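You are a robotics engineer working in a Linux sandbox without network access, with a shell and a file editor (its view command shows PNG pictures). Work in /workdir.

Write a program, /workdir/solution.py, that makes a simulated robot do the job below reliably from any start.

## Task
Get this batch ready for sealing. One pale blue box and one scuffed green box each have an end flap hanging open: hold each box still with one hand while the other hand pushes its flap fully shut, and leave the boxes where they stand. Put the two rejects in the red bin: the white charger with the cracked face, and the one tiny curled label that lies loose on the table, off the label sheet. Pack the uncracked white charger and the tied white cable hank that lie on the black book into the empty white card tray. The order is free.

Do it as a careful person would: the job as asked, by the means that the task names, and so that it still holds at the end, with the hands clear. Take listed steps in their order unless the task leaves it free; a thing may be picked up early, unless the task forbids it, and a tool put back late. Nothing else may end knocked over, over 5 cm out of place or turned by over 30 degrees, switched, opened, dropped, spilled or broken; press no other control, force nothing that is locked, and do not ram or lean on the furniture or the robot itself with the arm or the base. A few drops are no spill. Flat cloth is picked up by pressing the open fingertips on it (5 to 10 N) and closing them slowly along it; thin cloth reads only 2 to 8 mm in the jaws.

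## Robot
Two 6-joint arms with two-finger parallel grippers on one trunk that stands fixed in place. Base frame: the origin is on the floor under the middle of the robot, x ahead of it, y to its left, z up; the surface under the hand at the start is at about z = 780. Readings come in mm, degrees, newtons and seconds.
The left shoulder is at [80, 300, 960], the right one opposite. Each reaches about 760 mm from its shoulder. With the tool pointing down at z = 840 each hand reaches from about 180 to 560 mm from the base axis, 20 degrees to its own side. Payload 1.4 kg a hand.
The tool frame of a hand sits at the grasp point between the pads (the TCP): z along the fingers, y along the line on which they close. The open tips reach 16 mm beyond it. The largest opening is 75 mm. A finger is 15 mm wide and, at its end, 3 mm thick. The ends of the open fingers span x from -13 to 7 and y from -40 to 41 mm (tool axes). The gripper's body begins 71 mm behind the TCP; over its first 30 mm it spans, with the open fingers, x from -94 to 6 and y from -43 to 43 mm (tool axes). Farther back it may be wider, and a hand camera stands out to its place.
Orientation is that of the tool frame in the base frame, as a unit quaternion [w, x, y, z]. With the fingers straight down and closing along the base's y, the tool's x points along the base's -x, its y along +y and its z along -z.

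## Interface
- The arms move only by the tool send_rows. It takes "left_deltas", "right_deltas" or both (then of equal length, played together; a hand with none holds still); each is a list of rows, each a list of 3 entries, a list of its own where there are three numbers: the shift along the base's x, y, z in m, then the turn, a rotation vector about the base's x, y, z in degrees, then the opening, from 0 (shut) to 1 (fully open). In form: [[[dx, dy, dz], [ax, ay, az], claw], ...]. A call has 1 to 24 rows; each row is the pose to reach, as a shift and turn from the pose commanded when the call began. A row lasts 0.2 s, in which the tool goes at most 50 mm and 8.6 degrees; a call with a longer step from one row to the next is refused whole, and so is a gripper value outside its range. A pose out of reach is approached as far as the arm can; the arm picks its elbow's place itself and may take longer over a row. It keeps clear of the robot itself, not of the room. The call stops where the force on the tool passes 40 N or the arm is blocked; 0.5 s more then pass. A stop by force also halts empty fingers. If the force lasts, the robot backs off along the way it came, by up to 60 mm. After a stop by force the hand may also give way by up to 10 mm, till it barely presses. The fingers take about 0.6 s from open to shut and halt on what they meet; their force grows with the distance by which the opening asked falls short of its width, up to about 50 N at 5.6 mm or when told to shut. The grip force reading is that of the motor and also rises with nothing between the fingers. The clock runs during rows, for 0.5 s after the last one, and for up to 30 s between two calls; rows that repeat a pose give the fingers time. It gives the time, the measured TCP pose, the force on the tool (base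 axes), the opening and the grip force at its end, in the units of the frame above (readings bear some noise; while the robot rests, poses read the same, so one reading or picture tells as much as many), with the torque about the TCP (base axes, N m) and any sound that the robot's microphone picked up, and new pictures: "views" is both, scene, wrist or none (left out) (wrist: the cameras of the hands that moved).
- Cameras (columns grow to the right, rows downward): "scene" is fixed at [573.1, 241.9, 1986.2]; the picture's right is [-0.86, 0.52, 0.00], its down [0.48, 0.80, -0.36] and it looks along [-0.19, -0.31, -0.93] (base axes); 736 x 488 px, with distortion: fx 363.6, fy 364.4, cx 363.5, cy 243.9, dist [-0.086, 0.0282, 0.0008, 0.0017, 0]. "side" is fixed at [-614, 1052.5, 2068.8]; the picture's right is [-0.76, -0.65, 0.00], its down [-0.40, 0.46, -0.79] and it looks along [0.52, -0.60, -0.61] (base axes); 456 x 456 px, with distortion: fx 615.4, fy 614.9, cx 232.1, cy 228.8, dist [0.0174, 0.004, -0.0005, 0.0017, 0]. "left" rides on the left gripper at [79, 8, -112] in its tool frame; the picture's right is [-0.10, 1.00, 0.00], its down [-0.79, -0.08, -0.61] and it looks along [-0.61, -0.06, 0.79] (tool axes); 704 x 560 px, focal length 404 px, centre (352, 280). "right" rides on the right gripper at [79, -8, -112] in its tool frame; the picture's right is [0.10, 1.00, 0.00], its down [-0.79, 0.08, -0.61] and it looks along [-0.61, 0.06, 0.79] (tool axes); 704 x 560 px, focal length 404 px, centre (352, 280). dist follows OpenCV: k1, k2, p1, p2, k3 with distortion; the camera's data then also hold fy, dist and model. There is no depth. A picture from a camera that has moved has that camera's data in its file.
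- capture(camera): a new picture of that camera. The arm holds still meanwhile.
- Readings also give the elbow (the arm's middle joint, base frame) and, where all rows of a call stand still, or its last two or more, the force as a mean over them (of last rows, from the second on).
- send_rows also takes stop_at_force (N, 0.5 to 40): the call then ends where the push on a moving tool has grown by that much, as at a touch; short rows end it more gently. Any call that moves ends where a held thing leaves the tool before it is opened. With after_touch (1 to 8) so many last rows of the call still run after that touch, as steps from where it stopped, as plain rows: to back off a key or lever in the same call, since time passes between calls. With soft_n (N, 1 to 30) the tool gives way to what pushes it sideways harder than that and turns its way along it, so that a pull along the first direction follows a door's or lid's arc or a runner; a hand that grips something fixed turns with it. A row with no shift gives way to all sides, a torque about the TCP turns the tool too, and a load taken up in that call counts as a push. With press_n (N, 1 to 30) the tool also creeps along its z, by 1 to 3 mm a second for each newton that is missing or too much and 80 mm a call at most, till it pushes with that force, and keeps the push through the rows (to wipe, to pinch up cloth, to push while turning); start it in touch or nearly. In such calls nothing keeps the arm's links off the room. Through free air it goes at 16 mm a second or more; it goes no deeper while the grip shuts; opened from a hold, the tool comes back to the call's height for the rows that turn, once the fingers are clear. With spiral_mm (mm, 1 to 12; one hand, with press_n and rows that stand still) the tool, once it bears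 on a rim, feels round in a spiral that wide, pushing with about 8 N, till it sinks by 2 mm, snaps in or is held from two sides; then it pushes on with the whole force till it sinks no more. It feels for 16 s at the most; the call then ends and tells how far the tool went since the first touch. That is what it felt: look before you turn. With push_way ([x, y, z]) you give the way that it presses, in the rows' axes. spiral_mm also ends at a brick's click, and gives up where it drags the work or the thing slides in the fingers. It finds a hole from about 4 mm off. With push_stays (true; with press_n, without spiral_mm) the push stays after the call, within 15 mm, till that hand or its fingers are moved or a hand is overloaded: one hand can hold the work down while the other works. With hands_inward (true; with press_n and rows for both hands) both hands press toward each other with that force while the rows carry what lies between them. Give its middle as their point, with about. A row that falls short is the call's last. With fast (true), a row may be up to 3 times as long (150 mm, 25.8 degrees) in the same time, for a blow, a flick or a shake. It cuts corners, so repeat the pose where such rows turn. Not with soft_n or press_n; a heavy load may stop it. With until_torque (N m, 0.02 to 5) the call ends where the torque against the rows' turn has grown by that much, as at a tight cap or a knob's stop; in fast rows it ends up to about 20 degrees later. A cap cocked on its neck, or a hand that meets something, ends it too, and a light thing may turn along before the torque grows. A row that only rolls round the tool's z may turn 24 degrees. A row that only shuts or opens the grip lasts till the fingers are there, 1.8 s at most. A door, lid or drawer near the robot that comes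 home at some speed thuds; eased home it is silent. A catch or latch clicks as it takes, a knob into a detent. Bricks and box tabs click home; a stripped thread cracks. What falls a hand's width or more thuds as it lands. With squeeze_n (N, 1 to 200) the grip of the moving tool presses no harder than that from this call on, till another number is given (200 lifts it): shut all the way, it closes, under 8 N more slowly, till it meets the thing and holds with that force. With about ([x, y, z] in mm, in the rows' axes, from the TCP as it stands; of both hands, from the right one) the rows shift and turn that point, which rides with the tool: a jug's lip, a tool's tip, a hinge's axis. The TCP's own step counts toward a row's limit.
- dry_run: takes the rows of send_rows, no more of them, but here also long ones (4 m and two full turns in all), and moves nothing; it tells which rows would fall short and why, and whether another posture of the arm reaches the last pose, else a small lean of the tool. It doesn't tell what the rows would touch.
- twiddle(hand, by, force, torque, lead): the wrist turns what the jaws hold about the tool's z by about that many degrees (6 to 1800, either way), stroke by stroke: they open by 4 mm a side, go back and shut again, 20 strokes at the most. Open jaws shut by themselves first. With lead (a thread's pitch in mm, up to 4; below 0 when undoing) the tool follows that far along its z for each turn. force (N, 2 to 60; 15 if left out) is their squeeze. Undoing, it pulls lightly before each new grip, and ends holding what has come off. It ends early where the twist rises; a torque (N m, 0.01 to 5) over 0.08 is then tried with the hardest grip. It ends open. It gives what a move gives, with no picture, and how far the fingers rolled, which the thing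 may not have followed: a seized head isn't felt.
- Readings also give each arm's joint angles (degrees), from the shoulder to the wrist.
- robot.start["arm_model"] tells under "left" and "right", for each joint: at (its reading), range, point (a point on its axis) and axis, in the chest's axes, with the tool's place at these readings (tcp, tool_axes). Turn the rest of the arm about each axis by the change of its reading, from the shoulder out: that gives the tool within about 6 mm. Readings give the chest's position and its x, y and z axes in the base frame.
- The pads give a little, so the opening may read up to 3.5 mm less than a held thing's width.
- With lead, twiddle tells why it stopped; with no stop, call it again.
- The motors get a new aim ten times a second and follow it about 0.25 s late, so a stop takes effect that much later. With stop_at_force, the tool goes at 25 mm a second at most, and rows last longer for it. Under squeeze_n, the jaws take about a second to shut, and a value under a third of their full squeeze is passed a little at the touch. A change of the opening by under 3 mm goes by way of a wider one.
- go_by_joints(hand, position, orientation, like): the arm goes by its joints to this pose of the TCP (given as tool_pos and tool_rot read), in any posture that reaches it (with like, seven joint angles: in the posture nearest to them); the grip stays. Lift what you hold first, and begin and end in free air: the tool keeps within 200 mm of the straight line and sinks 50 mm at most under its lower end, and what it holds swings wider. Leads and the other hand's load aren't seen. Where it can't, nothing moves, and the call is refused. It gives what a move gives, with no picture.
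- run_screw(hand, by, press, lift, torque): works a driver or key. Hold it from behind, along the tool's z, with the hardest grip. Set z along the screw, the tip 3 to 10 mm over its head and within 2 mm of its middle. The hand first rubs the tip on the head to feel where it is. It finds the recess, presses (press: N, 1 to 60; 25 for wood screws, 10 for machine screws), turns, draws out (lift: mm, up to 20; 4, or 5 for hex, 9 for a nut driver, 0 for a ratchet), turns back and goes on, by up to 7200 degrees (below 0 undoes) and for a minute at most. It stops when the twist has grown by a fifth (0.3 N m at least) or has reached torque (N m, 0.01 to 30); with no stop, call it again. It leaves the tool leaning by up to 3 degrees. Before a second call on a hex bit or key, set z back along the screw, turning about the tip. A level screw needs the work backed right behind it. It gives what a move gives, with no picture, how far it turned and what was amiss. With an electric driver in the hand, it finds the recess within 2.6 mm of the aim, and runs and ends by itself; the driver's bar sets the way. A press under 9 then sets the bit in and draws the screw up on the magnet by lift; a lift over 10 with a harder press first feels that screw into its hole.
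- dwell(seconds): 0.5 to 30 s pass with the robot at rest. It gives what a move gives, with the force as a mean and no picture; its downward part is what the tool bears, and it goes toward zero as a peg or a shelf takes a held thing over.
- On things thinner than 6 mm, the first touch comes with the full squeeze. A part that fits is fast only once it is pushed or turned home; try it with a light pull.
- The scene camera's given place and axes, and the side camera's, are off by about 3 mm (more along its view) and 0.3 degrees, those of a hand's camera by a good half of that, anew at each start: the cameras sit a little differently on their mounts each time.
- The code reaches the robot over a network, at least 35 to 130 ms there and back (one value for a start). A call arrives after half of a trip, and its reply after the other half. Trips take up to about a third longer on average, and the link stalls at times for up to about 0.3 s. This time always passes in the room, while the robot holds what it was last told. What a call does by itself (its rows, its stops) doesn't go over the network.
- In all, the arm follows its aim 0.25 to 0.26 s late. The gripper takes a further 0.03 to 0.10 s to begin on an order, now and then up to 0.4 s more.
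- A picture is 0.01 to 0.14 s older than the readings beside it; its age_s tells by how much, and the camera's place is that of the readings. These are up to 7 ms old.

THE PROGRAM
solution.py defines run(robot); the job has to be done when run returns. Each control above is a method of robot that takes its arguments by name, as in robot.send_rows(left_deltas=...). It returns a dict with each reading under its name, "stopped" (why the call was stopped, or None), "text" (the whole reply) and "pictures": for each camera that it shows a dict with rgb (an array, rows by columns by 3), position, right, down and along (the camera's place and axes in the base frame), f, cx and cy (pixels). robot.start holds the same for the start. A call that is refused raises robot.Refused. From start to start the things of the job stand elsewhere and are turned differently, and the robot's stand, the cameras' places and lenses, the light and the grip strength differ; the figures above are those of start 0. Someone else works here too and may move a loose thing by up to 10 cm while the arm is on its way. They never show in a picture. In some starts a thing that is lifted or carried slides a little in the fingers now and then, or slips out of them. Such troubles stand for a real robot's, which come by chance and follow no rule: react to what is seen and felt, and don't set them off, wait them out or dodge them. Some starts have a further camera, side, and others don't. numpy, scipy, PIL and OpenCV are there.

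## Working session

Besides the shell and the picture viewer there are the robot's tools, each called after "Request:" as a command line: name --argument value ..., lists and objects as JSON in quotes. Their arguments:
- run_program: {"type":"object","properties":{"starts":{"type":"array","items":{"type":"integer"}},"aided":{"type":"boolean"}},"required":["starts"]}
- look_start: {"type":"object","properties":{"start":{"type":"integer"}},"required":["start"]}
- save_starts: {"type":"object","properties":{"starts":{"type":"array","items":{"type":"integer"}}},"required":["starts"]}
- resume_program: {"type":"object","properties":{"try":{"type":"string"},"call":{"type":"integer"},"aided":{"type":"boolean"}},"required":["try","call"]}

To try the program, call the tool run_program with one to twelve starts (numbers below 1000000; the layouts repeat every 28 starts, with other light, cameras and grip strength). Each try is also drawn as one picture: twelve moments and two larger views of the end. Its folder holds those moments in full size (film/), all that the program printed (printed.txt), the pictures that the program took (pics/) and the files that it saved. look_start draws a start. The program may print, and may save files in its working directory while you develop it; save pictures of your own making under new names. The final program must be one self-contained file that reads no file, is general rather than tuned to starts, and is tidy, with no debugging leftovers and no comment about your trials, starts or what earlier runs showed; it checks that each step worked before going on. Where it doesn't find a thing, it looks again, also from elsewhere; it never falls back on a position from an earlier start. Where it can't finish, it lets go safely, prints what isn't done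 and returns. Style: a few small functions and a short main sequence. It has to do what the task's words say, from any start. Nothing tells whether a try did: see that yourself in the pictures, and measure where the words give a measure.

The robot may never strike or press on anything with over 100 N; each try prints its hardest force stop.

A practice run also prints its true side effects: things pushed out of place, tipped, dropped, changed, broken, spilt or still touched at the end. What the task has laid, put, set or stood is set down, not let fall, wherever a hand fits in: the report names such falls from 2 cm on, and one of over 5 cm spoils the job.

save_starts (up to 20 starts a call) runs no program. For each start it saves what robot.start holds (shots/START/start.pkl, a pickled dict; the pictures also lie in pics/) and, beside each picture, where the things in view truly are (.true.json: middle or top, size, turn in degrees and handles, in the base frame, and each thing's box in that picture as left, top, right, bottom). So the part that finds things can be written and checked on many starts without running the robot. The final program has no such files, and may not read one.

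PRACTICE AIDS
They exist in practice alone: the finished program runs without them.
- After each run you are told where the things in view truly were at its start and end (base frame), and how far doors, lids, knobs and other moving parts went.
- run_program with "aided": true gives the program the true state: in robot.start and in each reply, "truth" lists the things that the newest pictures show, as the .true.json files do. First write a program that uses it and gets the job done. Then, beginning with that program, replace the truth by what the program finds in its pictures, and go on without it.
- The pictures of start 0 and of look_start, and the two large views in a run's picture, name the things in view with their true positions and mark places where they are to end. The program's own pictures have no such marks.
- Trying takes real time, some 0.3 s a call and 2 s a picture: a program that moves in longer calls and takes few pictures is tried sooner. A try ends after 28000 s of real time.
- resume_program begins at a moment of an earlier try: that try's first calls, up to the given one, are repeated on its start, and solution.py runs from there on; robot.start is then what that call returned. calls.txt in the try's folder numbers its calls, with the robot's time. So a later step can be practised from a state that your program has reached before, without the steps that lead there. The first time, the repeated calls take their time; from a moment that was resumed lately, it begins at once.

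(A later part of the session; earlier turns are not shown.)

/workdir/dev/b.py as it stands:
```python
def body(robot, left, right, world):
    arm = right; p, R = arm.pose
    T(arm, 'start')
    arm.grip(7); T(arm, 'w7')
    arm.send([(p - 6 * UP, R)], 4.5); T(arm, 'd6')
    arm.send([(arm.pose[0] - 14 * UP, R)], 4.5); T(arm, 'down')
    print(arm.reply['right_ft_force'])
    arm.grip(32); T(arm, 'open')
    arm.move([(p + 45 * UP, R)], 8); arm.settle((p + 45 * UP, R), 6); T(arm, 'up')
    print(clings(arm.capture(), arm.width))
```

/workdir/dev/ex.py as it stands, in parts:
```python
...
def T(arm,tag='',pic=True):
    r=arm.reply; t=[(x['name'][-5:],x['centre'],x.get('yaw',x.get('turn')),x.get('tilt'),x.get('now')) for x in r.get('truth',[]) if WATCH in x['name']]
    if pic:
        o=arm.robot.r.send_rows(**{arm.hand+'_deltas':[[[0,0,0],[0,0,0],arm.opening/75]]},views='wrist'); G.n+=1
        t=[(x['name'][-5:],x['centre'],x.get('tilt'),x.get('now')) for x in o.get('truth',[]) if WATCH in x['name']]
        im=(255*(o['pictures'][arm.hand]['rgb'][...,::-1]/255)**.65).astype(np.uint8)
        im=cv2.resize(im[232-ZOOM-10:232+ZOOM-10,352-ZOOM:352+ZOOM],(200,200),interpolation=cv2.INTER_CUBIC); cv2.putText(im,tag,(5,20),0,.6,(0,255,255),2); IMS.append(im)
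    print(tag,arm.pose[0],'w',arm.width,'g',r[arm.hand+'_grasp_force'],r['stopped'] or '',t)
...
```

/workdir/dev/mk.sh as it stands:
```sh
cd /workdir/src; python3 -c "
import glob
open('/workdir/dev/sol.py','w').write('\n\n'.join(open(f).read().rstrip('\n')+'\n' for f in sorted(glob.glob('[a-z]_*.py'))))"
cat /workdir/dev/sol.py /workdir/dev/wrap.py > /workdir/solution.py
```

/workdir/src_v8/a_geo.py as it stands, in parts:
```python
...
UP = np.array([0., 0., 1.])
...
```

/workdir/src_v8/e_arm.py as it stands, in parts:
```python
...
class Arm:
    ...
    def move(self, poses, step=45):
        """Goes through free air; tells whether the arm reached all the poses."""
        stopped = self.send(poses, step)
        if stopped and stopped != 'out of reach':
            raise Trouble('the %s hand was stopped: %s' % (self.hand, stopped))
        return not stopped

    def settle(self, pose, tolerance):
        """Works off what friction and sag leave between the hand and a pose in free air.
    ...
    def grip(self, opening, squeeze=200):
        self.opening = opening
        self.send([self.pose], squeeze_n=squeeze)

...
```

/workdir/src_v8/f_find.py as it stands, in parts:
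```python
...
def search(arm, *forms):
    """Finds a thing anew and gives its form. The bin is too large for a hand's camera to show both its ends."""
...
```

```bash
cd /workdir; ls runs | tail -30; for s in 141 144 146 147 153 154 165 166; do echo == $s; grep -n -m1 -A400 "^> " runs/057_start$s/log.txt | awk '/=clings/{print; exit} {a[NR%9]=$0} END{for(i=1;i<=9;i++) print a[(NR+i)%9]}' | cut -c1-170; done
```

```text
052_start62
052_start69
052_start85
053_start56
054_start106
054_start107
054_start108
054_start109
054_start110
054_start111
054_start113
054_start118
055_start109
055_start110
055_start111
055_start137
055_start138
055_start139
056_start138
057_start141
057_start144
057_start146
057_start147
057_start153
057_start154
057_start165
057_start166
058_start147
059_start147
060_start147
== 141
118-  =clings False
110-    58 176.9 r 1 [ 567.3 -620.2  841.5] err [ 0.4 -0.6 -0.5] 0.4 F [-0.4 -0.3  0.7] w 0.0 G 
111-    59 179.2 r 1 [ 567.3 -620.2  809.5] err [ 0.8 -0.5  3.9] 0.5 F [-5.   3.8  1.6] w 0.0 G 
112-    60 180.1 r 1 [ 567.3 -620.2  809.5] err [-0.  -0.5 -0.2] 0.3 F [-2.   1.3  1.8] w 0.0 G 
113-  =lower -0.19181127059664504
114-    61 181.1 r 1 [ 567.3 -620.8  809.3] err [-0.3  0.7 -3.4] 0.5 F [-7.1  4.6  0. ] w 32.0 G 
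115-    62 182.3 r 1 [ 567.  -620.   794.9] err [ 1.7 -1.3 10.4] 0.9 F [ 5.7 -5.   4.8] w 32.0  
116-    63 184.3 r 1 [ 567.  -620.   850.9] err [ -4.4   3.7 -23.2] 2.0 F [-9.8  7.  -1.8] w 32.0  
117-    64 185.3 r 1 [ 567.  -620.   850.9] err [-0.1  0.7 -5. ] 0.4 F [ 4.7 -2.5 -1.4] w 32.0  
109-    57 174.9 r 1 [ 567.3 -620.2  873.5] err [-1.6  0.2 -1.7] 0.6 F [-9.9  6.4  0.4] w 0.0 G 
== 144
124-  =clings False
116-    64 180.6 r 1 [ 480.1 -646.5  873.5] err [ 0.5 -0.5  0.1] 0.3 F [ 2.5 -0.3  2.4] w 0.0 G 
117-    65 182.7 r 1 [ 480.1 -646.5  841.5] err [-0.3 -0.6  1.3] 0.3 F [-1.4  1.8  1.6] w 0.0 G 
118-    66 184.9 r 1 [ 480.1 -646.5  809.5] err [ 0.7 -0.1 -1.4] 0.1 F [-3.7  2.   0.9] w 0.0 G 
119-  =lower -1.4130692291308833
120-    67 185.9 r 1 [ 480.8 -646.6  808.1] err [ 0.5  0.4 -0.5] 0.1 F [ 1.8 -0.3  0.7] w 31.8 G 
121-    68 187.1 r 1 [ 481.3 -646.2  796.5] err [-0.9 -0.2  6.9] 0.2 F [-1.4  1.1  3.7] w 31.8  
122-    69 189.0 r 1 [ 481.3 -646.2  852.5] err [ -4.7   2.4 -24.5] 2.1 F [-1.8  1.2 -1.5] w 31.8  
123-    70 190.0 r 1 [ 481.3 -646.2  852.5] err [ 2.  -1.3  1.6] 0.1 F [-5.5  3.6 -2.3] w 31.8  
115-    63 178.6 r 1 [ 478.8 -643.2  905.5] err [-0.4 -1.6 -1.4] 0.2 F [ 2.4 -1.7  0.8] w 0.0 G 
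== 146
124-  =clings False
116-    64 178.7 r 1 [ 534.3 -643.3  840.8] err [-0.1 -0.4 -2.3] 0.2 F [ 5.  -2.6  0.9] w 0.0 G 
117-    65 180.6 r 1 [ 534.3 -643.3  808.8] err [-0.  -0.2  1.8] 0.2 F [-1.  -0.6  0.8] w 0.0 G 
118-    66 181.4 r 1 [ 534.3 -643.3  808.8] err [-0.7  0.8 -2. ] 0.3 F [-2.8  2.   1.5] w 0.0 G 
119-  =lower -1.9529387374436737
120-    67 182.4 r 1 [ 533.6 -642.5  806.9] err [ 0.3  0.2 -0.9] 0.2 F [-0.5  0.8  0.6] w 32.0 G 
121-    68 183.6 r 1 [ 533.9 -642.3  795. ] err [ 0.5 -1.3  7.6] 0.3 F [ 1.1 -0.3  3.2] w 32.0  
122-    69 185.5 r 1 [ 533.9 -642.3  851. ] err [ -3.7   1.8 -23.6] 1.6 F [-4.7  2.4 -0.9] w 32.0  
123-    70 186.6 r 1 [ 533.9 -642.3  851. ] err [ 0.4  0.8 -2.4] 0.2 F [-5.3  1.1 -1.7] w 32.0  
115-    63 177.8 r 1 [ 534.3 -643.3  840.8] err [ 0.7 -0.4  1.9] 0.1 F [ 0.7 -0.7  1.3] w 0.0 G 
== 147
120-  =clings True
112-    60 176.3 r 1 [ 444.4 -592.6  837.7] err [ 0.8 -0.1  4.7] 0.3 F [0.6 0.2 1.6] w 0.0 G 
113-    61 177.4 r 1 [ 444.4 -592.6  837.7] err [ 0.6 -0.3  0.5] 0.2 F [0.9 0.3 1.2] w 0.0 G 
114-    62 179.6 r 1 [ 444.4 -592.6  805.7] err [ 1.2 -0.2  0.6] 0.2 F [ 0.3 -0.1  1.3] w 0.0 G 
115-  =lower 0.6148056387363567
116-    63 180.6 r 1 [ 445.6 -592.7  806.3] err [-0.9  0.1 -1.7] 0.2 F [-2.1  1.9  0.7] w 31.9 G 
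117-    64 181.8 r 1 [ 444.7 -592.6  793.6] err [ 0.2 -0.3  5.9] 0.1 F [-0.5  0.8  3.9] w 31.9  
118-    65 183.9 r 1 [ 444.7 -592.6  849.6] err [ -5.2   2.7 -21.7] 1.9 F [-2.5  0.6 -0.9] w 31.9  
119-    66 184.9 r 1 [ 444.7 -592.6  849.6] err [-0.5  0.2  0.6] 0.2 F [-1.7  0.9 -2.6] w 31.9  
111-    59 174.3 r 1 [ 444.4 -592.6  865.2] err [ 0.3 -1.6  0.4] 0.2 F [-3.4  2.7 -0.1] w 0.0 G 
== 153
120-  =clings False
112-    60 176.9 r 1 [ 616.3 -506.6  841.5] err [-1.4  0.2 -7.1] 0.5 F [ 3.4 -0.5 -0.1] w 0.0 G 
113-    61 178.7 r 1 [ 616.3 -506.6  809.5] err [ 1.7 -0.8  9.1] 0.4 F [0.8 0.6 2.3] w 0.0 G 
114-    62 179.7 r 1 [ 618.1 -507.4  810.6] err [-0.1  0.4 -0. ] 0.0 F [ 3.6 -0.7  0.9] w 0.0 G 
115-  =lower 1.105752210329797
116-    63 180.7 r 1 [ 617.9 -507.   810.6] err [ 0.5 -0.5 -0.4] 0.4 F [-0.3  0.1  1.8] w 32.0 G 
117-    64 181.9 r 1 [ 618.4 -507.5  799.2] err [-0.2 -0.1  5.3] 0.1 F [-1.3  0.6  2.6] w 32.0  
118-    65 184.1 r 1 [ 618.4 -507.5  855.2] err [ -5.7   1.  -25.6] 1.9 F [-3.   0.4 -2.7] w 32.0  
119-    66 185.1 r 1 [ 618.4 -507.5  855.2] err [1.7 0.4 0.7] 0.0 F [ 2.9 -0.8 -1.3] w 32.0  
111-    59 175.9 r 1 [ 616.3 -506.6  841.5] err [ 3.7 -2.1  1.7] 0.7 F [10.  -0.9  0.6] w 0.0 G 
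== 154
117-  =clings True
109-    57 169.8 r 1 [ 479.1 -448.7  869.7] err [-0.4 -0.3  0.4] 0.3 F [-9.1  1.5 -0.1] w 0.0 G 
110-    58 172.0 r 1 [ 479.1 -448.7  837.7] err [ 1.5 -0.6  1.5] 0.1 F [-3.5  0.3  1.3] w 0.0 G 
111-    59 174.2 r 1 [ 479.1 -448.7  805.7] err [ 1.3 -0.6  1. ] 0.2 F [-0.8 -0.2  1.3] w 0.0 G 
112-  =lower 1.0439866116520307
113-    60 175.2 r 1 [ 480.4 -449.2  806.8] err [-0.8  0.7 -1.4] 0.2 F [-0.2  0.7  0.8] w 32.0 G 
114-    61 176.3 r 1 [ 479.5 -448.5  794.4] err [ 1.6 -0.5  5.1] 0.3 F [ 2.4 -0.2  4.3] w 32.0  
115-    62 178.3 r 1 [ 479.5 -448.5  850.4] err [ -7.8   1.2 -17.7] 1.8 F [ 0.5 -0.1 -3.2] w 32.0  
116-    63 179.1 r 1 [ 479.5 -448.5  850.4] err [ 2.1 -0.7  2.3] 0.3 F [ 5.7 -0.3 -1.2] w 32.0  
108-    56 169.1 r 1 [ 479.1 -448.7  869.7] err [ 0.3 -0.3  2.6] 0.5 F [-2.6  0.8  1.1] w 0.0 G 
== 165
123-  =clings False
115-    63 177.2 r 1 [ 361.5 -480.   870.9] err [ 1.7 -0.2  1.8] 0.4 F [-0.6 -1.1  1.7] w 0.0 G 
116-    64 179.3 r 1 [ 361.5 -480.   838.9] err [-0.4  1.6 -1.7] 0.2 F [-0.3 -0.8  1.8] w 0.0 G 
117-    65 181.3 r 1 [ 361.5 -480.   806.9] err [ 0.9 -0.6  1.3] 0.3 F [-0.9 -0.1  1.5] w 0.0 G 
118-  =lower 1.2762169498707863
119-    66 182.5 r 1 [ 362.4 -480.6  808.1] err [-0.1  0.  -0. ] 0.0 F [0.2 0.7 1.3] w 32.0 G 
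120-    67 183.7 r 1 [ 362.3 -480.6  797.1] err [0.5 0.4 1.2] 0.1 F [-1.3  0.   2.2] w 32.0  
121-    68 185.7 r 1 [ 362.3 -480.6  853.1] err [ -3.9   2.6 -12.4] 1.1 F [ 0.3 -0.5 -3.4] w 32.0  
122-    69 186.6 r 1 [ 362.3 -480.6  853.1] err [ 0.3 -0.5  0.9] 0.3 F [ 0.9  1.  -0.3] w 32.0  
114-    62 174.9 r 1 [ 357.8 -479.8  902.9] err [-0.1 -1.  -0.4] 0.3 F [-0.6 -0.8  2.3] w 0.0 G 
== 166
116-  =clings False
108-    56 173.1 r 1 [ 522.6 -521.1  837.8] err [ 0.2 -0.9 -0.2] 0.2 F [-1.1  0.   0.6] w 0.0 G 
109-    57 175.3 r 1 [ 522.6 -521.1  805.8] err [ 1.4 -1.4  5.3] 0.6 F [2.5 0.3 2. ] w 0.0 G 
110-    58 176.2 r 1 [ 522.6 -521.1  805.8] err [-0.7 -0.6 -2.4] 0.1 F [-6.   2.5  0.8] w 0.0 G 
111-  =lower -2.444296254259143
112-    59 177.6 r 1 [ 521.9 -521.7  803.4] err [0.4 0.4 0.4] 0.2 F [ 0.1 -0.8  0.5] w 32.0 G 
113-    60 178.8 r 1 [ 522.3 -521.3  792.8] err [-0.3  0.4  6.5] 0.1 F [ 3.4 -1.   4.4] w 32.0  
114-    61 180.7 r 1 [ 522.3 -521.3  848.8] err [ -5.1   2.2 -23.4] 1.9 F [ 8.9 -2.9 -1.9] w 32.0  
115-    62 181.7 r 1 [ 522.3 -521.3  848.8] err [ 0.6 -0.6  0.2] 0.2 F [ 5.9 -2.  -1.4] w 32.0  
107-    55 170.9 r 1 [ 522.6 -521.1  869.8] err [ 0.6 -1.  -0.4] 0.2 F [-7.   0.9  0. ] w 0.0 G 
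```

```bash
cd /workdir; python3 - <<'E'
import re
s=open('src/f_find.py').read()+open('src/d_plan.py').read()
for n in ('clings','plan_set_down','plan_grasp','tilt_for','stayed_behind','lies_there'):
    m=re.search(r'^def %s\(.*?(?=^def |\Z)'%n,s,re.S|re.M); print(m.group(0))
E
grep -n "label" src/a_geo.py src/b_vis.py src/d_plan.py
```

```text
def clings(picture, width):
    """Whether a picture in the tool frame shows something at the fingertips that is paler than they, and not red."""
    tones = picture.at(grid(span(8, 1) - 1, span(width / 2 + 12, 1), [TIP[2]]))
    fingers = picture.at(grid([3], np.array([-1, 1]) * (width / 2 + 4), (-20, -12, -4)))
    return ((tones[:, 2] < .3) & (tones[:, 0] > np.median(fingers[:, 0]) + .4)).sum() > 10



def plan_set_down(arm, container):
    """A pose that sets the held thing on the floor of the tray or the bin.

    The label stays just off the floor, where the fingertips would glue it to themselves, and the finger
    on its sticky side should not be the higher one.
    """
    if not arm.load:
        raise Trouble('the %s hand has lost its load' % arm.hand)
    world, load, deep, sticky = arm.world, arm.load, container == 'bin', 'label' in arm.load.name
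    headings, points, costs = bin_spots() if deep else tray_spots(world, load.name)
    slants = grid(np.arange(-10, 41, 10), span(16, 16)) if deep else grid(np.arange(0, 56, 5), span(30, 10))
    spot, slant = grid(np.flatnonzero(np.isfinite(costs)), np.arange(len(slants))).astype(int).T
    axes = facing(world.places[container][2] + headings[spot], *slants[slant].T)
    width = GRIP_WIDTH[load.name] + (20 if sticky else 7)
    held = corners(load)
    middle = (held.min(0) + held.max(0)) / 2
    positions = world.point(container, points[spot]) - axes @ ((-44, 0, -45) if deep else middle)
    tips = grid((-4, 6), (-width / 2 - 3, width / 2 + 3), [17.5])
    lowest = (axes[:, 2] @ np.r_[held, tips].T).min(1)
    positions[:, 2] = TABLE + SUPPORTS[container] + points[spot, 2] - lowest + 3 * sticky
    fall = axes[:, 2] @ middle - lowest - size(load.name)[2] / 2
    cost = costs[spot] + fall * (.5 if deep else 1.2) + (.1 + .4 * sticky) * abs(slants[slant, 1])
    cost += sticky * 200 * np.maximum(-axes[:, 2, 1] * load.axes[1, 1], 0)
    halts = stops(size(container)[2], 0 if deep else 55)
    return plan_descent(arm, positions, axes, cost, width - 6, halts, world.obstacles())._replace(width=width)



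def plan_grasp(arm, name, tilt_wanted):
    """A grasp from above, across the thing's width.

    The label is pinched by the faces of its raised half, or by its edges if it lies face down. So as not
    to rub it down for good, the fingertips stay off the table and the one under that half arrives first.
    """
    world, flat, by_faces = arm.world, 'label' in name, name in ('label', 'label bent over')
    skews, tilts, leans = grid(np.arange(0, 360, 10 if flat else 180), np.arange(-20, 56, 5),
                               span(4 if flat else 16, 4)).T
    axes = facing(world.places[name][2] + skews + 90, tilts, leans)
    middle = world.point(name, (0, -2, 0) if flat else (0, 0, size(name)[2] / 2))
    positions = middle - axes @ (TIP if flat else PAD)
    if by_faces:
        positions += 3 * axes[..., 1] * (axes[..., 1] @ rot('z', world.places[name][2])[:, 1:2])
    cost = (1 + flat) * (.25 * abs(tilts - tilt_wanted) + .9 * abs(leans))
    cost += .4 * abs(wrap(skews - 90 * by_faces, 180))
    plans = []
    for gap, price in ((20, 0), (12, 5)):
        width = GRIP_WIDTH[name] + gap
        tips = grid((-4, 6), (-width / 2 - 2, width / 2 + 2), [16]) @ inverse(axes) + positions[:, None]
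        lift = np.maximum(world.bases[name] + (.58 * size(name)[2] if flat else 3) - tips[..., 2].min(1), 0)
        try:
            plans.append(plan_descent(arm, positions + lift[:, None] * UP, axes, cost + price, width,
                                      stops(size(name)[2]), world.obstacles()))
        except Trouble as trouble:
            failure = trouble
    if not plans:
        raise failure
    return min(plans, key=lambda plan: plan.cost)



def tilt_for(world, hand, container):
    """About the least tilt of the tool with which the hand reaches into a container."""
    tilts = np.arange(0, 51, 5)
    target = world.point(container, (0, 0, 20))
    axes = facing(azimuth(target - root(hand)), tilts)
    short = slack(arm_coords(hand, target - axes @ PAD, axes)) < 25
    return 0 if container == 'bin' else min(5 * short.sum(), 45)



def stayed_behind(world, picture, name, place):
    """Whether a thing still shows where it was to be taken from. A missed pinch bends the label over."""
    return (find(world, picture, name, around(place, 30))
            or 'label' in name and find(world, picture, 'label bent over', around(place, 10, 30), .7))



def lies_there(world, picture, name, container):
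    """Whether something stands out from the red of the bin, or the tray's even floor, where a thing should lie."""
    xs, ys = (span(max(half + 4, 30 * (container == 'bin'), 20), 1) for half in size(name)[:2])
    points = world.point(name, grid(xs, ys, [size(name)[2] / 2]))
    tones = picture.at(points).reshape(len(xs), len(ys), 3)
    if container == 'bin':
        walls, least = BIN_WALLS[1:], size(name)[:2].prod() / 4
        odd = (tones[..., 2].ravel() < .25) & (world.beside('bin', points) < -5)
    else:
        walls, least = [wall._replace(half=wall.half + 6) for wall in SOLIDS[container]], 30
        odd = norm(tones - gaussian_filter(tones, (3, 3, 0))).ravel() > .15
    for wall in placed(walls, world.places[container]):
        odd &= ~hidden(points, picture.position, wall)
    return odd.sum() > least



src/a_geo.py:108:def folded_label(angle, height, curl=64):
src/a_geo.py:109:    """The label's two halves, printed side up at angle 0, with their fold at this height."""
src/a_geo.py:132:    'label': folded_label(0, 0),
src/a_geo.py:133:    'label bent over': folded_label(0, 0, 125),
src/a_geo.py:134:    'label face down': folded_label(212, 4.8),
src/a_geo.py:140:ONE_WAY = (*FLAPS, 'label', 'label bent over')
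src/a_geo.py:144:         'label': ('label', 'label bent over', 'label face down')}
src/a_geo.py:145:REJECTS = FORMS['cracked charger'] + FORMS['label']
src/a_geo.py:147:              'hank': 18, **dict.fromkeys(FORMS['label'], 12)}
src/b_vis.py:87:def label_likeness(picture, halves, gap, places, base):
src/b_vis.py:88:    """How well, up to 1, the picture fits the pale, red-framed label at each place, a shadow's slope aside."""
src/b_vis.py:158:        fit = (partial(label_likeness, picture, blocks, gap) if 'label' in name
src/b_vis.py:163:    middles = middles[allowed(middles)][:3000 if name == 'hank' else 400 if 'label' in name else 600]
src/d_plan.py:159:    The label is pinched by the faces of its raised half, or by its edges if it lies face down. So as not
src/d_plan.py:162:    world, flat, by_faces = arm.world, 'label' in name, name in ('label', 'label bent over')
src/d_plan.py:206:    The label stays just off the floor, where the fingertips would glue it to themselves, and the finger
src/d_plan.py:211:    world, load, deep, sticky = arm.world, arm.load, container == 'bin', 'label' in arm.load.name
```

```bash
cd /workdir/dev; sh mk.sh; python3 ex.py 057_start154 59 b.py; sed -n 55,64p ../runs/057_start154/calls.txt | cut -c1-150
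```

```text
55 168.3 s send_rows
56 169.1 s send_rows
57 169.8 s send_rows
58 172.0 s send_rows
59 174.2 s send_rows
60 175.2 s send_rows
61 176.3 s send_rows
62 178.3 s send_rows
63 179.1 s send_rows
64 179.4 s capture
```

Request:
resume_program --try "057_start154" --call 59 --aided true

```text
start 154: the program ran to its end; ended at 187 s after 13 calls; force stops 0; side effects: label stray is still touched; label stray end is still touched; picture: runs/061_start154/film.png
truly, at the start (base frame, mm): unsealed speaker box middle [570.0, -110.0, 811.0], turned -90.0 degrees; flap of the unsealed speaker box middle [479.0, -110.0, 801.0], turned to 51.4 degrees (shut 0.0, open 70.0); scuffed charger box middle [420.0, 60.0, 799.0], turned 0.0 degrees; flap of the scuffed charger box middle [420.0, -28.0, 802.0], turned to 47.6 degrees (shut 0.0, open 70.0); cracked wall charger middle [526.0, -216.0, 793.0], turned -162.0 degrees; reject bin top [483.0, -430.0, 784.0], turned 161.0 degrees; curled stray label middle [480.0, -250.0, 780.0], turned -90.0 degrees; wall charger middle [514.0, 407.0, 806.0], turned -127.0 degrees; card tray inside top [600.0, 33.0, 782.0], turned -121.0 degrees; tied cable hank middle [587.0, 324.0, 801.0], turned 116.0 degrees; rear flap of the scuffed charger box middle [420.0, 134.0, 796.0], turned to 0.0 degrees (shut 0.0, open 70.0); tally book middle [550.0, 370.0, 786.0], turned 0.0 degrees; curled stray label end middle [474.0, -250.0, 784.0], turned to -64.0 degrees (shut 0.0, open 90.0); reject bin middle [483.0, -430.0, 842.0], turned 161.0 degrees; card tray middle [600.0, 33.0, 793.0], turned -121.0 degrees; flap of the sealed speaker box marked f middle [708.0, -331.0, 874.0], turned to -0.0 degrees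 (shut 0.0, open 70.0)
truly, at the end (base frame, mm): unsealed speaker box middle [570.0, -110.0, 811.0], turned -90.0 degrees; flap of the unsealed speaker box middle [479.0, -110.0, 801.0], turned to 51.4 degrees (shut 0.0, open 70.0); scuffed charger box middle [420.0, 60.0, 799.0], turned 0.0 degrees; flap of the scuffed charger box middle [420.0, -28.0, 802.0], turned to 47.6 degrees (shut 0.0, open 70.0); cracked wall charger middle [526.0, -216.0, 793.0], turned -162.0 degrees; reject bin top [483.0, -430.0, 784.0], turned 161.0 degrees; curled stray label middle [465.0, -448.0, 835.0], turned 171.0 degrees; wall charger middle [514.0, 407.0, 806.0], turned -127.0 degrees; card tray inside top [600.0, 33.0, 782.0], turned -121.0 degrees; tied cable hank middle [587.0, 324.0, 801.0], turned 116.0 degrees; curled stray label end middle [464.0, -452.0, 840.0], turned to 87.5 degrees (shut 0.0, open 90.0); reject bin middle [483.0, -430.0, 842.0], turned 161.0 degrees; flap of the loosely sealed speaker box middle [707.0, -422.0, 874.0], turned to -0.0 degrees (shut 0.0, open 70.0); flap of the sealed speaker box marked e middle [708.0, -416.0, 812.0], turned to 0.0 degrees (shut 0.0, open 70.0); seal label middle [707.0, -329.0, 837.0], turned 97.0 degrees; flap of the sealed speaker box marked f middle [708.0, -331.0, 874.0], turned to -0.0 degrees (shut 0.0, open 70.0)
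truly, parts that move: flap of the unsealed speaker box turns from 0 (shut) to 70 (open) degrees: 51.4 at the start, 51.4 to 51.4 on the way, 51.4 at the end; flap of the scuffed charger box turns from 0 (shut) to 70 (open) degrees: 47.6 at the start, 47.6 to 47.6 on the way, 47.6 at the end; rear flap of the scuffed charger box turns from 0 (shut) to 70 (open) degrees: 0 at the start, 0 to 0 on the way, 0 at the end; curled stray label end turns from 0 (shut) to 90 (open) degrees: -64 at the start, -89.7 to 100.5 on the way, 87.5 at the end; flap of the sealed speaker box marked f turns from 0 (shut) to 70 (open) degrees: -0 at the start, -0 to -0 on the way, -0 at the end; flap of the sealed charger box marked c turns from 0 (shut) to 70 (open) degrees: 0 at the start, 0 to 0 on the way, 0 at the end; flap of the loosely sealed speaker box turns from 0 (shut) to 70 (open) degrees: -0 at the start, -0 to -0 on the way, -0 at the end; flap of the sealed speaker box marked d turns from 0 (shut) to 70 (open) degrees: 0 at the start, 0 to 0 on the way, 0 at the end
start [ 480.3 -449.2  806.6] w 0.0 g 43.3  [('label', [474.0, -455.0, 794.0], 144, None), ('l end', [479.0, -454.0, 797.0], None, 98.2)]
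w7 [ 479.6 -448.4  805.4] w 6.0 g 0.0  [('label', [472.0, -453.0, 789.0], 136, None), ('l end', [477.0, -454.0, 795.0], None, 61.2)]
d6 [ 479.4 -449.2  800.9] w 6.0 g 0.0  [('label', [473.0, -452.0, 787.0], 162, None), ('l end', [477.0, -455.0, 792.0], None, 86.9)]
down [ 480.1 -449.7  798.5] w 6.2 g 0.6  [('label', [475.0, -452.0, 785.0], 168, None), ('l end', [476.0, -456.0, 791.0], None, 87.0)]
[-1.9, 1.4, 6.5]
open [ 478.9 -449.2  800.1] w 32.0 g 0.1  [('label', [463.0, -448.0, 786.0], 167, None), ('l end', [463.0, -452.0, 791.0], None, 87.3)]
up [ 480.8 -449.3  849.9] w 32.0 g 0.1  [('label', [465.0, -448.0, 835.0], 167, None), ('l end', [464.0, -452.0, 840.0], None, 87.6)]
True
```

```bash
cd /workdir; grep -n -m1 -A75 "^> " runs/057_start154/log.txt | cut -c1-150
```

```text
14:> survey left @5
15-     6  29.8 l 22 [523.3 363.3 920.1] err [ 1.9 -0.3  7.1] 1.0 F [4.9 0.7 2.5] w 75.0  
16-     7  30.5 l 1 [523.3 363.3 920.1] err [ 0.8 -0.5  0.5] 0.0 F [ 0.  -0.1  1.6] w 75.0  
17-     9  34.3 l 15 [569.9 109.7 898.8] err [-0.3  1.2  1.4] 1.2 F [ 0.4 -0.1  1.6] w 75.0  
18-    11  38.0 l 15 [400.8  62.8 922.8] err [  1.2  -2.3 -11.7] 1.4 F [ 5.8 -3.1  0.8] w 75.0  
19-    12  38.8 l 1 [400.8  62.8 922.8] err [-2.6  3.  -4.5] 0.9 F [-3.4  2.2 -3.8] w 75.0  
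20-    14  41.9 l 12 [530.4 -37.2 898.8] err [ 0.3 -2.7 17.7] 2.0 F [ 3.8 -3.3  1.4] w 75.0  
21-    15  42.7 l 1 [530.4 -37.2 898.8] err [-1.  -0.2 -4.5] 0.6 F [-4.8  2.8  0.7] w 75.0  
22-  =mount_shift [ 0.1  0.  -0.6]
23-  look 8 left True 1.00/24 jump [8.7 0.1 6.6] 5.8
24-  look 10 left True 0.94/106 jump [-1.1  1.4 -1.4] 1.5
25-  look 13 left True 0.95/130 jump [ 1.8 -1.5  1.7] 0.4
26-  look 16 left True 0.84/95 jump [-1.9 -1.9 -1.7] 0.5
27-  best 8 book [ 562.1  368.  -180.7] 0.63 d [-0.5 -3.8  0. ] 0.0s
28-  best 8 book [ 562.3  368.  -180.7] 0.63 d [-0.4 -3.8  0. ] 1.2s
29-  =in_place True
30-  best 10 tray [ 606.7   33.5 -121. ] 0.62 d [-1.1 -0.1  0. ] 0.0s
31-  best 10 tray [ 606.8   33.3 -121. ] 0.60 d [-1.  -0.4  0. ] 1.0s
32-  =in_place True
33-  best 13 green box [428.2  64.2  -0.4] 0.57 d [ 0.3  1.9 -0.1] 0.1s
34-  best 13 green box [428.   64.1  -0.4] 0.57 d [ 0.2  1.8 -0.1] 2.1s
35-  =in_place True
36-  best 16 blue box [ 576.8 -108.2  -90.8] 0.76 d [ 0.4  0.1 -0.6] 0.1s
37-  best 16 blue box [ 576.8 -108.6  -90.9] 0.76 d [ 0.4 -0.3 -0.8] 1.6s
38-  =in_place True
39-  best 8 charger [ 530.9  401.8 -308.3] 0.81 d  0.7s
40-  best 8 hank [ 594.4  322.3 -245. ] 0.57 d  5.3s
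41-  best 5 cracked charger [ 531.5 -223.  -159.8] 0.94 d  0.8s
42-    18  66.0 l 39 [ 95.4 566.9 981.7] err [ 1.4  3.  -5.1] 0.7 F [2.4 2.6 1.9] w 75.0  
43-    19  66.8 l 1 [ 95.4 566.9 981.7] err [ 0.7 -1.  -0.7] 0.4 F [-0.1 -2.3 -0.7] w 75.0  
44-> survey right @19
45-    21  74.1 r 30 [ 537.3 -155.5  911.4] err [ 1.  -0.1  5. ] 1.1 F [-3.2 -1.6  1.6] w 75.0  
46-    23  77.0 r 11 [379.8  49.8 916.3] err [-0.7  1.1 -8.8] 1.5 F [5.2 5.1 2.1] w 75.0  
47-    24  77.8 r 1 [379.8  49.8 916.3] err [-0.3 -2.3 -4.8] 1.0 F [-0.4 -1.6 -2.9] w 75.0  
48-    26  81.1 r 13 [ 507.  -251.5  920.1] err [-0.7  2.9  7.8] 1.3 F [-4.2  0.3 -2. ] w 75.0  
49-    27  81.9 r 1 [ 507.  -251.5  920.1] err [2.  1.7 4.5] 0.7 F [-5.2 -0.7 -1.4] w 75.0  
50-    29  86.1 r 17 [ 477.9 -424.5  924.4] err [-0.8 -0.1  1.5] 0.8 F [-4.7  1.6 -1.2] w 75.0  
51-  =mount_shift [-1.   0.6  1.1]
52-  look 22 right True 0.97/116 jump [ 3.8 -3.8 -4.5] 3.5
53-  look 25 right True 0.88/129 jump [ 3.4 -2.2 -0.9] 1.1
54-  look 28 right True 0.95/62 jump [0.5 0.9 0.4] 0.3
55-  look 30 right True 0.58/26 jump [ 4.7  1.9 -0.9] 0.8
56-  best 22 blue box [ 574.6 -110.2  -90.3] 0.68 d [-0.1 -0.4  0.1] 0.1s
57-  best 22 blue box [ 574.6 -110.2  -90.3] 0.68 d [-0.1 -0.4  0.1] 1.7s
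58-  =in_place True
59-  best 25 green box [426.4  62.1  -0.8] 0.59 d [ 0.1  0.  -0.4] 0.1s
60-  best 25 green box [426.6  62.1  -0.8] 0.59 d [ 0.2  0.  -0.4] 2.0s
61-  =in_place True
62-  best 30 bin [ 482.1 -431.4  159.3] 0.97 d [-3.  1. -1.] 0.1s
63-  best 30 bin [ 483.1 -430.4  159.3] 0.98 d [-2.  2. -1.] 0.2s
64-  =in_place True
65-> search right label label bent over label face down @30
66-    31  96.7 r 18 [ 113.2 -533.2  975.1] err [ 4.3 -3.  -4.7] 0.5 F [ 1.5 -3.6  1.3] w 75.0  
67-    32  97.6 r 1 [ 113.2 -533.2  975.1] err [-1.5  0.4 -0.2] 0.3 F [ 0.3  0.7 -0.6] w 75.0  
68-    34 102.4 r 20 [ 449.2 -253.9  967.1] err [-2.6  0.   0.9] 0.7 F [-3.8  0.1 -1.7] w 75.0  
69-  look 35 right True 0.89/92 jump [ 1.  -1.5  0.7] 0.2
70-  best 35 label [ 478.9 -248.7  -92.5] 0.85 d  4.8s
71-  best 35 label bent over [ 554.2 -196.5  -57.4] 0.68 d  4.1s
72-  best 35 label face down [ 557.3 -196.  -122.5] 0.74 d  4.0s
73-> pick_up right label bin @35
74-  plan_grasp right label [ 479.  -245.9  800.7] head 108 tilt -0 lean 0 w 32 cost 13 slack 21 0.5s
75-    36 120.3 r 19 [ 479.  -245.9  895.7] err [ 0.7 -1.   5.3] 1.0 F [-0.3 -0.2  1.5] w 32.0  
76-  look 37 right True 1.00/32 jump [-0.7  0.5  1.4] 0.3
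77-  best 37 label [ 478.5 -249.3  -90.9] 0.78 d [-0.4 -0.6  1.6] 5.0s
78-    38 128.0 r 2 [ 478.5 -246.5  823.8] err [ 2.1  1.1 -0.6] 0.4 F [-1.  -0.3  1. ] w 32.0  
79-  look 39 right True 0.83/18 jump [-0.8  0.2  0.9] 0.1
80-  best 39 label [ 477.2 -250.   -91.3] 0.80 d [-1.3 -0.7 -0.4] 6.3s
81-    40 135.8 r 1 [ 477.3 -247.2  811.8] err [0.6 0.8 1.6] 0.8 F [0.6 0.4 1.9] w 32.0 G 
82-    41 136.8 r 1 [ 477.3 -247.2  806.2] err [ 0.   0.6 -0.1] 0.3 F [3.6 2.2 0.6] w 32.0 G 
83-    42 137.8 r 1 [ 477.3 -247.2  800.7] err [-0.4  0.2  0.1] 0.3 F [-0.1  0.7  1.1] w 32.0 G 
84-  =lower 0.08824528518698571
85-    43 140.2 r 1 [ 476.9 -247.   800.8] err [-1.2 -1.1 -2.4] 0.6 F [-1.2  0.9  3.2] w 0.0 G 
86-    44 141.2 r 1 [ 477.3 -247.2  811.8] err [ -6.4  -1.6 -10.9] 1.6 F [-3.  -0.4 -1.9] w 0.0  
87-    45 141.9 r 1 [ 477.3 -247.2  811.8] err [0.6 0.6 0.8] 0.1 F [ 4.   0.  -2.4] w 0.0  
88-    46 144.7 r 1 [ 477.3 -247.2  895.7] err [ 0.2  0.8 -1.2] 0.1 F [-1.6  0.6 -2.5] w 0.0  
89-  look 47 right True 0.93/46 jump [ 0.6  0.4 -0.4] 0.2
```

View /workdir/runs/061_start154/x.png

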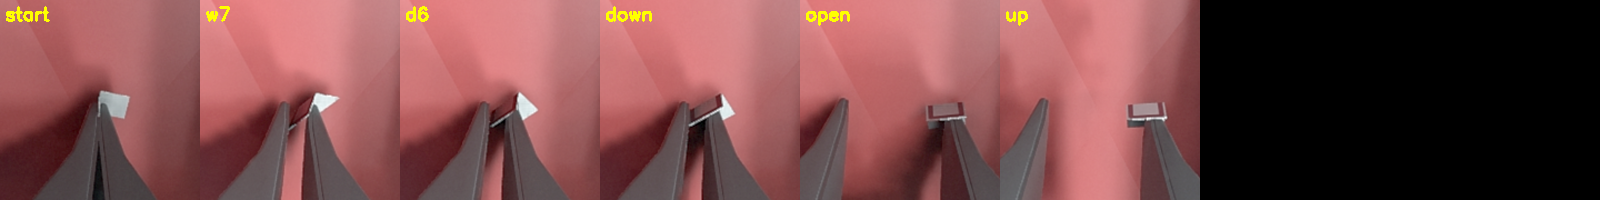

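```bash
cd /workdir/dev; cat > b.py <<'E'
def body(robot, left, right, world):
    arm = right; p, R = arm.pose
    T(arm, 'start')
    arm.grip(0, 2); T(arm, 'shut')
    for h in (6, 12, 30, 90):
        arm.move([(p + h * UP, R)], 8); arm.settle((p + h * UP, R), 6); T(arm, 'up%d' % h)
    for k in range(3):
        arm.move([(p + (0, -100 * (k % 2 == 0), 95), R)]); T(arm, 'mv%d' % k)
E
python3 ex.py 057_start154 42 b.py
```

```text
(no output)
```

Request:
resume_program --try "057_start154" --call 42 --aided true

```text
start 154: the program ran to its end; ended at 157 s after 18 calls; force stops 0; side effects: label stray end is still touched; picture: runs/062_start154/film.png
truly, at the start (base frame, mm): unsealed speaker box middle [570.0, -110.0, 811.0], turned -90.0 degrees; flap of the unsealed speaker box middle [479.0, -110.0, 801.0], turned to 51.4 degrees (shut 0.0, open 70.0); scuffed charger box middle [420.0, 60.0, 799.0], turned 0.0 degrees; flap of the scuffed charger box middle [420.0, -28.0, 802.0], turned to 47.6 degrees (shut 0.0, open 70.0); cracked wall charger middle [526.0, -216.0, 793.0], turned -162.0 degrees; reject bin top [483.0, -430.0, 784.0], turned 161.0 degrees; curled stray label middle [480.0, -250.0, 780.0], turned -90.0 degrees; wall charger middle [514.0, 407.0, 806.0], turned -127.0 degrees; card tray inside top [600.0, 33.0, 782.0], turned -121.0 degrees; tied cable hank middle [587.0, 324.0, 801.0], turned 116.0 degrees; rear flap of the scuffed charger box middle [420.0, 134.0, 796.0], turned to 0.0 degrees (shut 0.0, open 70.0); tally book middle [550.0, 370.0, 786.0], turned 0.0 degrees; curled stray label end middle [474.0, -250.0, 784.0], turned to -64.0 degrees (shut 0.0, open 90.0); reject bin middle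 [483.0, -430.0, 842.0], turned 161.0 degrees; card tray middle [600.0, 33.0, 793.0], turned -121.0 degrees; flap of the sealed speaker box marked f middle [708.0, -331.0, 874.0], turned to -0.0 degrees (shut 0.0, open 70.0)
truly, at the end (base frame, mm): unsealed speaker box middle [570.0, -110.0, 811.0], turned -90.0 degrees; flap of the unsealed speaker box middle [479.0, -110.0, 801.0], turned to 51.4 degrees (shut 0.0, open 70.0); scuffed charger box middle [420.0, 60.0, 799.0], turned 0.0 degrees; flap of the scuffed charger box middle [420.0, -28.0, 802.0], turned to 47.6 degrees (shut 0.0, open 70.0); cracked wall charger middle [526.0, -216.0, 793.0], turned -162.0 degrees; reject bin top [482.0, -431.0, 784.0], turned 161.0 degrees; curled stray label middle [479.0, -350.0, 872.0], turned -71.0 degrees; wall charger middle [514.0, 407.0, 806.0], turned -127.0 degrees; card tray inside top [600.0, 33.0, 782.0], turned -121.0 degrees; tied cable hank middle [587.0, 324.0, 801.0], turned 116.0 degrees; curled stray label end middle [476.0, -351.0, 878.0], turned to -69.3 degrees (shut 0.0, open 90.0); reject bin middle [482.0, -431.0, 842.0], turned 161.0 degrees; flap of the sealed speaker box marked f middle [708.0, -331.0, 874.0], turned to -0.0 degrees (shut 0.0, open 70.0); flap of the loosely sealed speaker box middle [707.0, -422.0, 874.0], turned to -0.0 degrees (shut 0.0, open 70.0); flap of the sealed speaker box marked d middle [709.0, -330.0, 812.0], turned to 0.0 degrees (shut 0.0, open 70.0); flap of the sealed speaker box marked e middle [708.0, -416.0, 812.0], turned to 0.0 degrees (shut 0.0, open 70.0)
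truly, parts that move: flap of the unsealed speaker box turns from 0 (shut) to 70 (open) degrees: 51.4 at the start, 51.4 to 51.4 on the way, 51.4 at the end; flap of the scuffed charger box turns from 0 (shut) to 70 (open) degrees: 47.6 at the start, 47.6 to 47.6 on the way, 47.6 at the end; rear flap of the scuffed charger box turns from 0 (shut) to 70 (open) degrees: 0 at the start, 0 to 0 on the way, 0 at the end; curled stray label end turns from 0 (shut) to 90 (open) degrees: -64 at the start, -90.6 to -64 on the way, -69.3 at the end; flap of the sealed speaker box marked f turns from 0 (shut) to 70 (open) degrees: -0 at the start, -0 to -0 on the way, -0 at the end; flap of the sealed charger box marked c turns from 0 (shut) to 70 (open) degrees: 0 at the start, 0 to 0 on the way, 0 at the end; flap of the loosely sealed speaker box turns from 0 (shut) to 70 (open) degrees: -0 at the start, -0 to -0 on the way, -0 at the end; flap of the sealed speaker box marked d turns from 0 (shut) to 70 (open) degrees: 0 at the start, 0 to 0 on the way, 0 at the end
start [ 476.9 -246.8  800.5] w 32.0 g 0.1  [('label', [480.0, -250.0, 780.0], 0, None), ('l end', [474.0, -250.0, 784.0], None, -64.0)]
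shut [ 475.7 -247.2  798.4] w 0.0 g 19.3  [('label', [480.0, -250.0, 780.0], 1, None), ('l end', [476.0, -251.0, 785.0], None, -89.9)]
up6 [ 474.4 -247.5  803. ] w 0.0 g 18.9  [('label', [479.0, -249.0, 784.0], 0, None), ('l end', [475.0, -250.0, 788.0], None, -90.6)]
up12 [ 478.7 -246.6  813.2] w 0.0 g 19.1  [('label', [483.0, -249.0, 794.0], 1, None), ('l end', [479.0, -250.0, 799.0], None, -90.5)]
up30 [ 476.5 -246.7  829.9] w 0.0 g 19.5  [('label', [480.0, -249.0, 811.0], 1, None), ('l end', [476.0, -251.0, 816.0], None, -90.5)]
up90 [ 477.5 -246.1  890.4] w 0.0 g 18.8  [('label', [480.0, -249.0, 872.0], 1, None), ('l end', [476.0, -251.0, 876.0], None, -90.5)]
mv0 [ 480.9 -346.7  897.8] w 0.0 g 19.2  [('label', [485.0, -350.0, 879.0], 2, None), ('l end', [481.0, -351.0, 883.0], None, -90.3)]
mv1 [ 475.7 -246.7  902.9] w 0.0 g 19.7  [('label', [479.0, -250.0, 886.0], 2, None), ('l end', [475.0, -252.0, 890.0], None, -90.2)]
mv2 [ 476.3 -347.   892.1] w 0.0 g 19.0  [('label', [479.0, -350.0, 872.0], 21, None), ('l end', [476.0, -351.0, 878.0], None, -69.3)]
```

```bash
cd /workdir/dev; cat crop.py; cat cl.py; ls ../runs/057_start154/pics | head -30; for s in 154 147; do grep -n -m1 -A40 "^> set_down" ../runs/057_start$s/log.txt | cut -c1-130 | head -22; done
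```

```text
"""python3 crop.py x y run:n,n,... : crops around a table point"""
import sys
from ds import *
P=np.array([float(sys.argv[1]),float(sys.argv[2]),782.]); ims=[]; R=float(os.environ.get('R',30))
for a in sys.argv[3:]:
    if '@' in a: P=np.array([*map(float,a[1:].split(',')),782.]); continue
    run,ns=a.split(':'); ns=list(map(int,ns.split(',')))
    for l,get in looks(run):
        if l['n'] in ns:
            p,W=get(); u=p.project(P); r=int(R/p.pixel_size(P))
            im=cv2.getRectSubPix(p.rgb[...,::-1].copy(),(2*r,2*r),tuple(map(float,u))); im=(255*(cv2.resize(im,(200,200),interpolation=cv2.INTER_CUBIC)/255)**.7).astype(np.uint8)
            cv2.putText(im,run[2:3]+run[9:]+':%d'%l['n'],(3,15),0,.5,(0,255,255),1); ims.append(im)
ims+=[0*ims[0]]*(-len(ims)%6); cv2.imwrite('/workdir/m.png',np.vstack([np.hstack(ims[i:i+6]) for i in range(0,len(ims),6)]))
"""python3 cl.py run[:max] ... : the pictures of the cling checks"""
import sys
from ds import *
ims=[]
for a in sys.argv[1:]:
    r,_,mx=a.partition(':'); d='/workdir/runs/'+r
    L=open(d+'/log.txt').read().split('\n'); F=sorted(f for f in glob.glob(d+'/pics/*.png') if not os.path.basename(f).startswith('000'))
    calls=[int(l.split()[0].rstrip(':.')) for l in open(d+'/calls.txt') if 'capture' in l]; cl=[]
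    for l in L:
        m=re.match(r' +(\d+) ',l)
        if m: last=int(m[1])
        if l.startswith('  =clings'): cl.append((last+1,l.split()[1][0]))
    for n,t in cl[:int(mx or 99)]:
        im=cv2.imread(F[calls.index(n)])[232-70:232+50,352-75:352+75]; im=(255*(cv2.resize(im,(250,200),interpolation=cv2.INTER_CUBIC)/255)**.6).astype(np.uint8)
        cv2.putText(im,'%s:%d %s'%(r[9:],n,t),(3,15),0,.5,(0,255,255),1); ims.append(im)
ims+=[0*ims[0]]*(-len(ims)%5); cv2.imwrite('/workdir/m.png',np.vstack([np.hstack(ims[i:i+5]) for i in range(0,len(ims),5)]))
000_left.json
000_left.png
000_right.json
000_right.png
000_scene.json
000_scene.png
000_side.json
000_side.png
006_scene.json
006_scene.png
010_left.json
010_left.png
012_left.json
012_left.png
016_left.json
016_left.png
019_left.json
019_left.png
027_right.json
027_right.png
031_right.json
031_right.png
034_right.json
034_right.png
037_right.json
037_right.png
041_scene.json
041_scene.png
043_right.json
043_right.png
92:> set_down right bin @47
93-  plan_set_down right bin [ 478.3 -448.4  805.7] head 70 tilt -10 lean 0 w 32 cost 7 slack 9 2.6s
94-    48 159.8 r 10 [ 496.6 -437.6  969.8] err [4.2 1.3 8.7] 1.4 F [-6.8  0.5 -2.1] w 0.0  
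95-    49 160.6 r 1 [ 496.6 -437.6  969.8] err [2.1 1.2 3.6] 0.5 F [ 5.3 -0.5  3.8] w 0.0  
96-  best 50 bin [ 486.4 -432.5  160.3] 0.99 d [ 1. -4.  0.] 0.1s
97-  best 50 bin [ 487.4 -428.5  160.3] 0.99 d [ 2. -0.  0.] 0.2s
98-  =in_place True
99-  look 50 right True 1.00/19 jump [-0.6 -0.1 -2.8] 0.2
100-    51 162.6 r 2 [ 483.6 -440.1  945.7] err [-1.6  0.1 -1.9] 0.4 F [3.5 0.4 2.2] w 0.0  
101-  best 52 bin [ 486.5 -426.2  160.1] 0.98 d [-1.  3.  0.] 0.1s
102-  best 52 bin [ 487.5 -421.2  160.1] 0.98 d [0. 8. 0.] 0.2s
103-  =in_place True
104-  look 52 right True 1.00/17 jump [ 0.1 -0.1 -0. ] 0.1
105-    53 164.3 r 1 [ 481.6 -441.6  933.7] err [-1.1 -0.4 -4.2] 0.8 F [ 2.3 -0.1  0.4] w 0.0 G 
106-    54 166.3 r 1 [ 479.7 -446.9  901.7] err [ 0.5 -0.1 -1.8] 0.4 F [ 7.9 -1.4  0.9] w 0.0 G 
107-    55 168.3 r 1 [ 479.1 -448.7  869.7] err [ 0.2 -1.   3.6] 0.5 F [-2.6  0.5  0.9] w 0.0 G 
108-    56 169.1 r 1 [ 479.1 -448.7  869.7] err [ 0.3 -0.3  2.6] 0.5 F [-2.6  0.8  1.1] w 0.0 G 
109-    57 169.8 r 1 [ 479.1 -448.7  869.7] err [-0.4 -0.3  0.4] 0.3 F [-9.1  1.5 -0.1] w 0.0 G 
110-    58 172.0 r 1 [ 479.1 -448.7  837.7] err [ 1.5 -0.6  1.5] 0.1 F [-3.5  0.3  1.3] w 0.0 G 
111-    59 174.2 r 1 [ 479.1 -448.7  805.7] err [ 1.3 -0.6  1. ] 0.2 F [-0.8 -0.2  1.3] w 0.0 G 
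112-  =lower 1.0439866116520307
113-    60 175.2 r 1 [ 480.4 -449.2  806.8] err [-0.8  0.7 -1.4] 0.2 F [-0.2  0.7  0.8] w 32.0 G 
94:> set_down right bin @49
95-  plan_set_down right bin [ 443.6 -592.1  805.7] head 56 tilt -10 lean 0 w 32 cost 7 slack 9 2.3s
96-    50 163.4 r 13 [ 450.1 -579.9  972.2] err [ 2.1  3.6 10. ] 1.4 F [-4.6  2.1 -1.8] w 0.0  
97-    51 164.2 r 1 [ 450.1 -579.9  972.2] err [2.3 0.7 2.6] 0.6 F [ 3.7 -0.4  3.9] w 0.0  
98-  best 52 bin [ 452.5 -579.6  146.8] 0.99 d [-3. -5.  1.] 0.1s
99-  best 52 bin [ 451.5 -580.6  145.8] 0.99 d [-4. -6.  0.] 0.2s
100-  =in_place True
101-  look 52 right True 0.95/19 jump [-0.2 -0.1 -1.3] 0.2
102-    53 166.3 r 2 [ 452.2 -585.8  946.1] err [-2.  -1.1 -1.1] 0.2 F [-3.7  0.8  0.1] w 0.0  
103-  best 54 bin [ 451.  -579.8  146.2] 0.98 d [-5. -5.  0.] 0.1s
104-  best 54 bin [ 458.  -570.8  147.2] 0.98 d [2. 4. 1.] 0.2s
105-  =in_place True
106-  look 54 right True 0.94/18 jump [-0.  -0.   0.1] 0.1
107-    55 168.2 r 1 [ 452.6 -588.4  933.9] err [ 0.3 -1.2 -0.7] 0.4 F [-6.   2.7 -1.8] w 0.0 G 
108-    56 170.4 r 1 [ 451.7 -594.2  901.5] err [0.9 1.4 0.8] 0.5 F [-3.4  1.6  0. ] w 0.0 G 
109-    57 172.7 r 1 [ 444.4 -592.6  869.7] err [ 1.2 -2.3  1.4] 0.4 F [-4.7  2.5 -0.1] w 0.0 G 
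110-    58 173.5 r 1 [ 444.4 -592.6  869.7] err [-2.8  0.3 -4.4] 0.6 F [-9.4  4.5 -0.3] w 0.0 G 
111-    59 174.3 r 1 [ 444.4 -592.6  865.2] err [ 0.3 -1.6  0.4] 0.2 F [-3.4  2.7 -0.1] w 0.0 G 
112-    60 176.3 r 1 [ 444.4 -592.6  837.7] err [ 0.8 -0.1  4.7] 0.3 F [0.6 0.2 1.6] w 0.0 G 
113-    61 177.4 r 1 [ 444.4 -592.6  837.7] err [ 0.6 -0.3  0.5] 0.2 F [0.9 0.3 1.2] w 0.0 G 
114-    62 179.6 r 1 [ 444.4 -592.6  805.7] err [ 1.2 -0.2  0.6] 0.2 F [ 0.3 -0.1  1.3] w 0.0 G 
115-  =lower 0.6148056387363567
```

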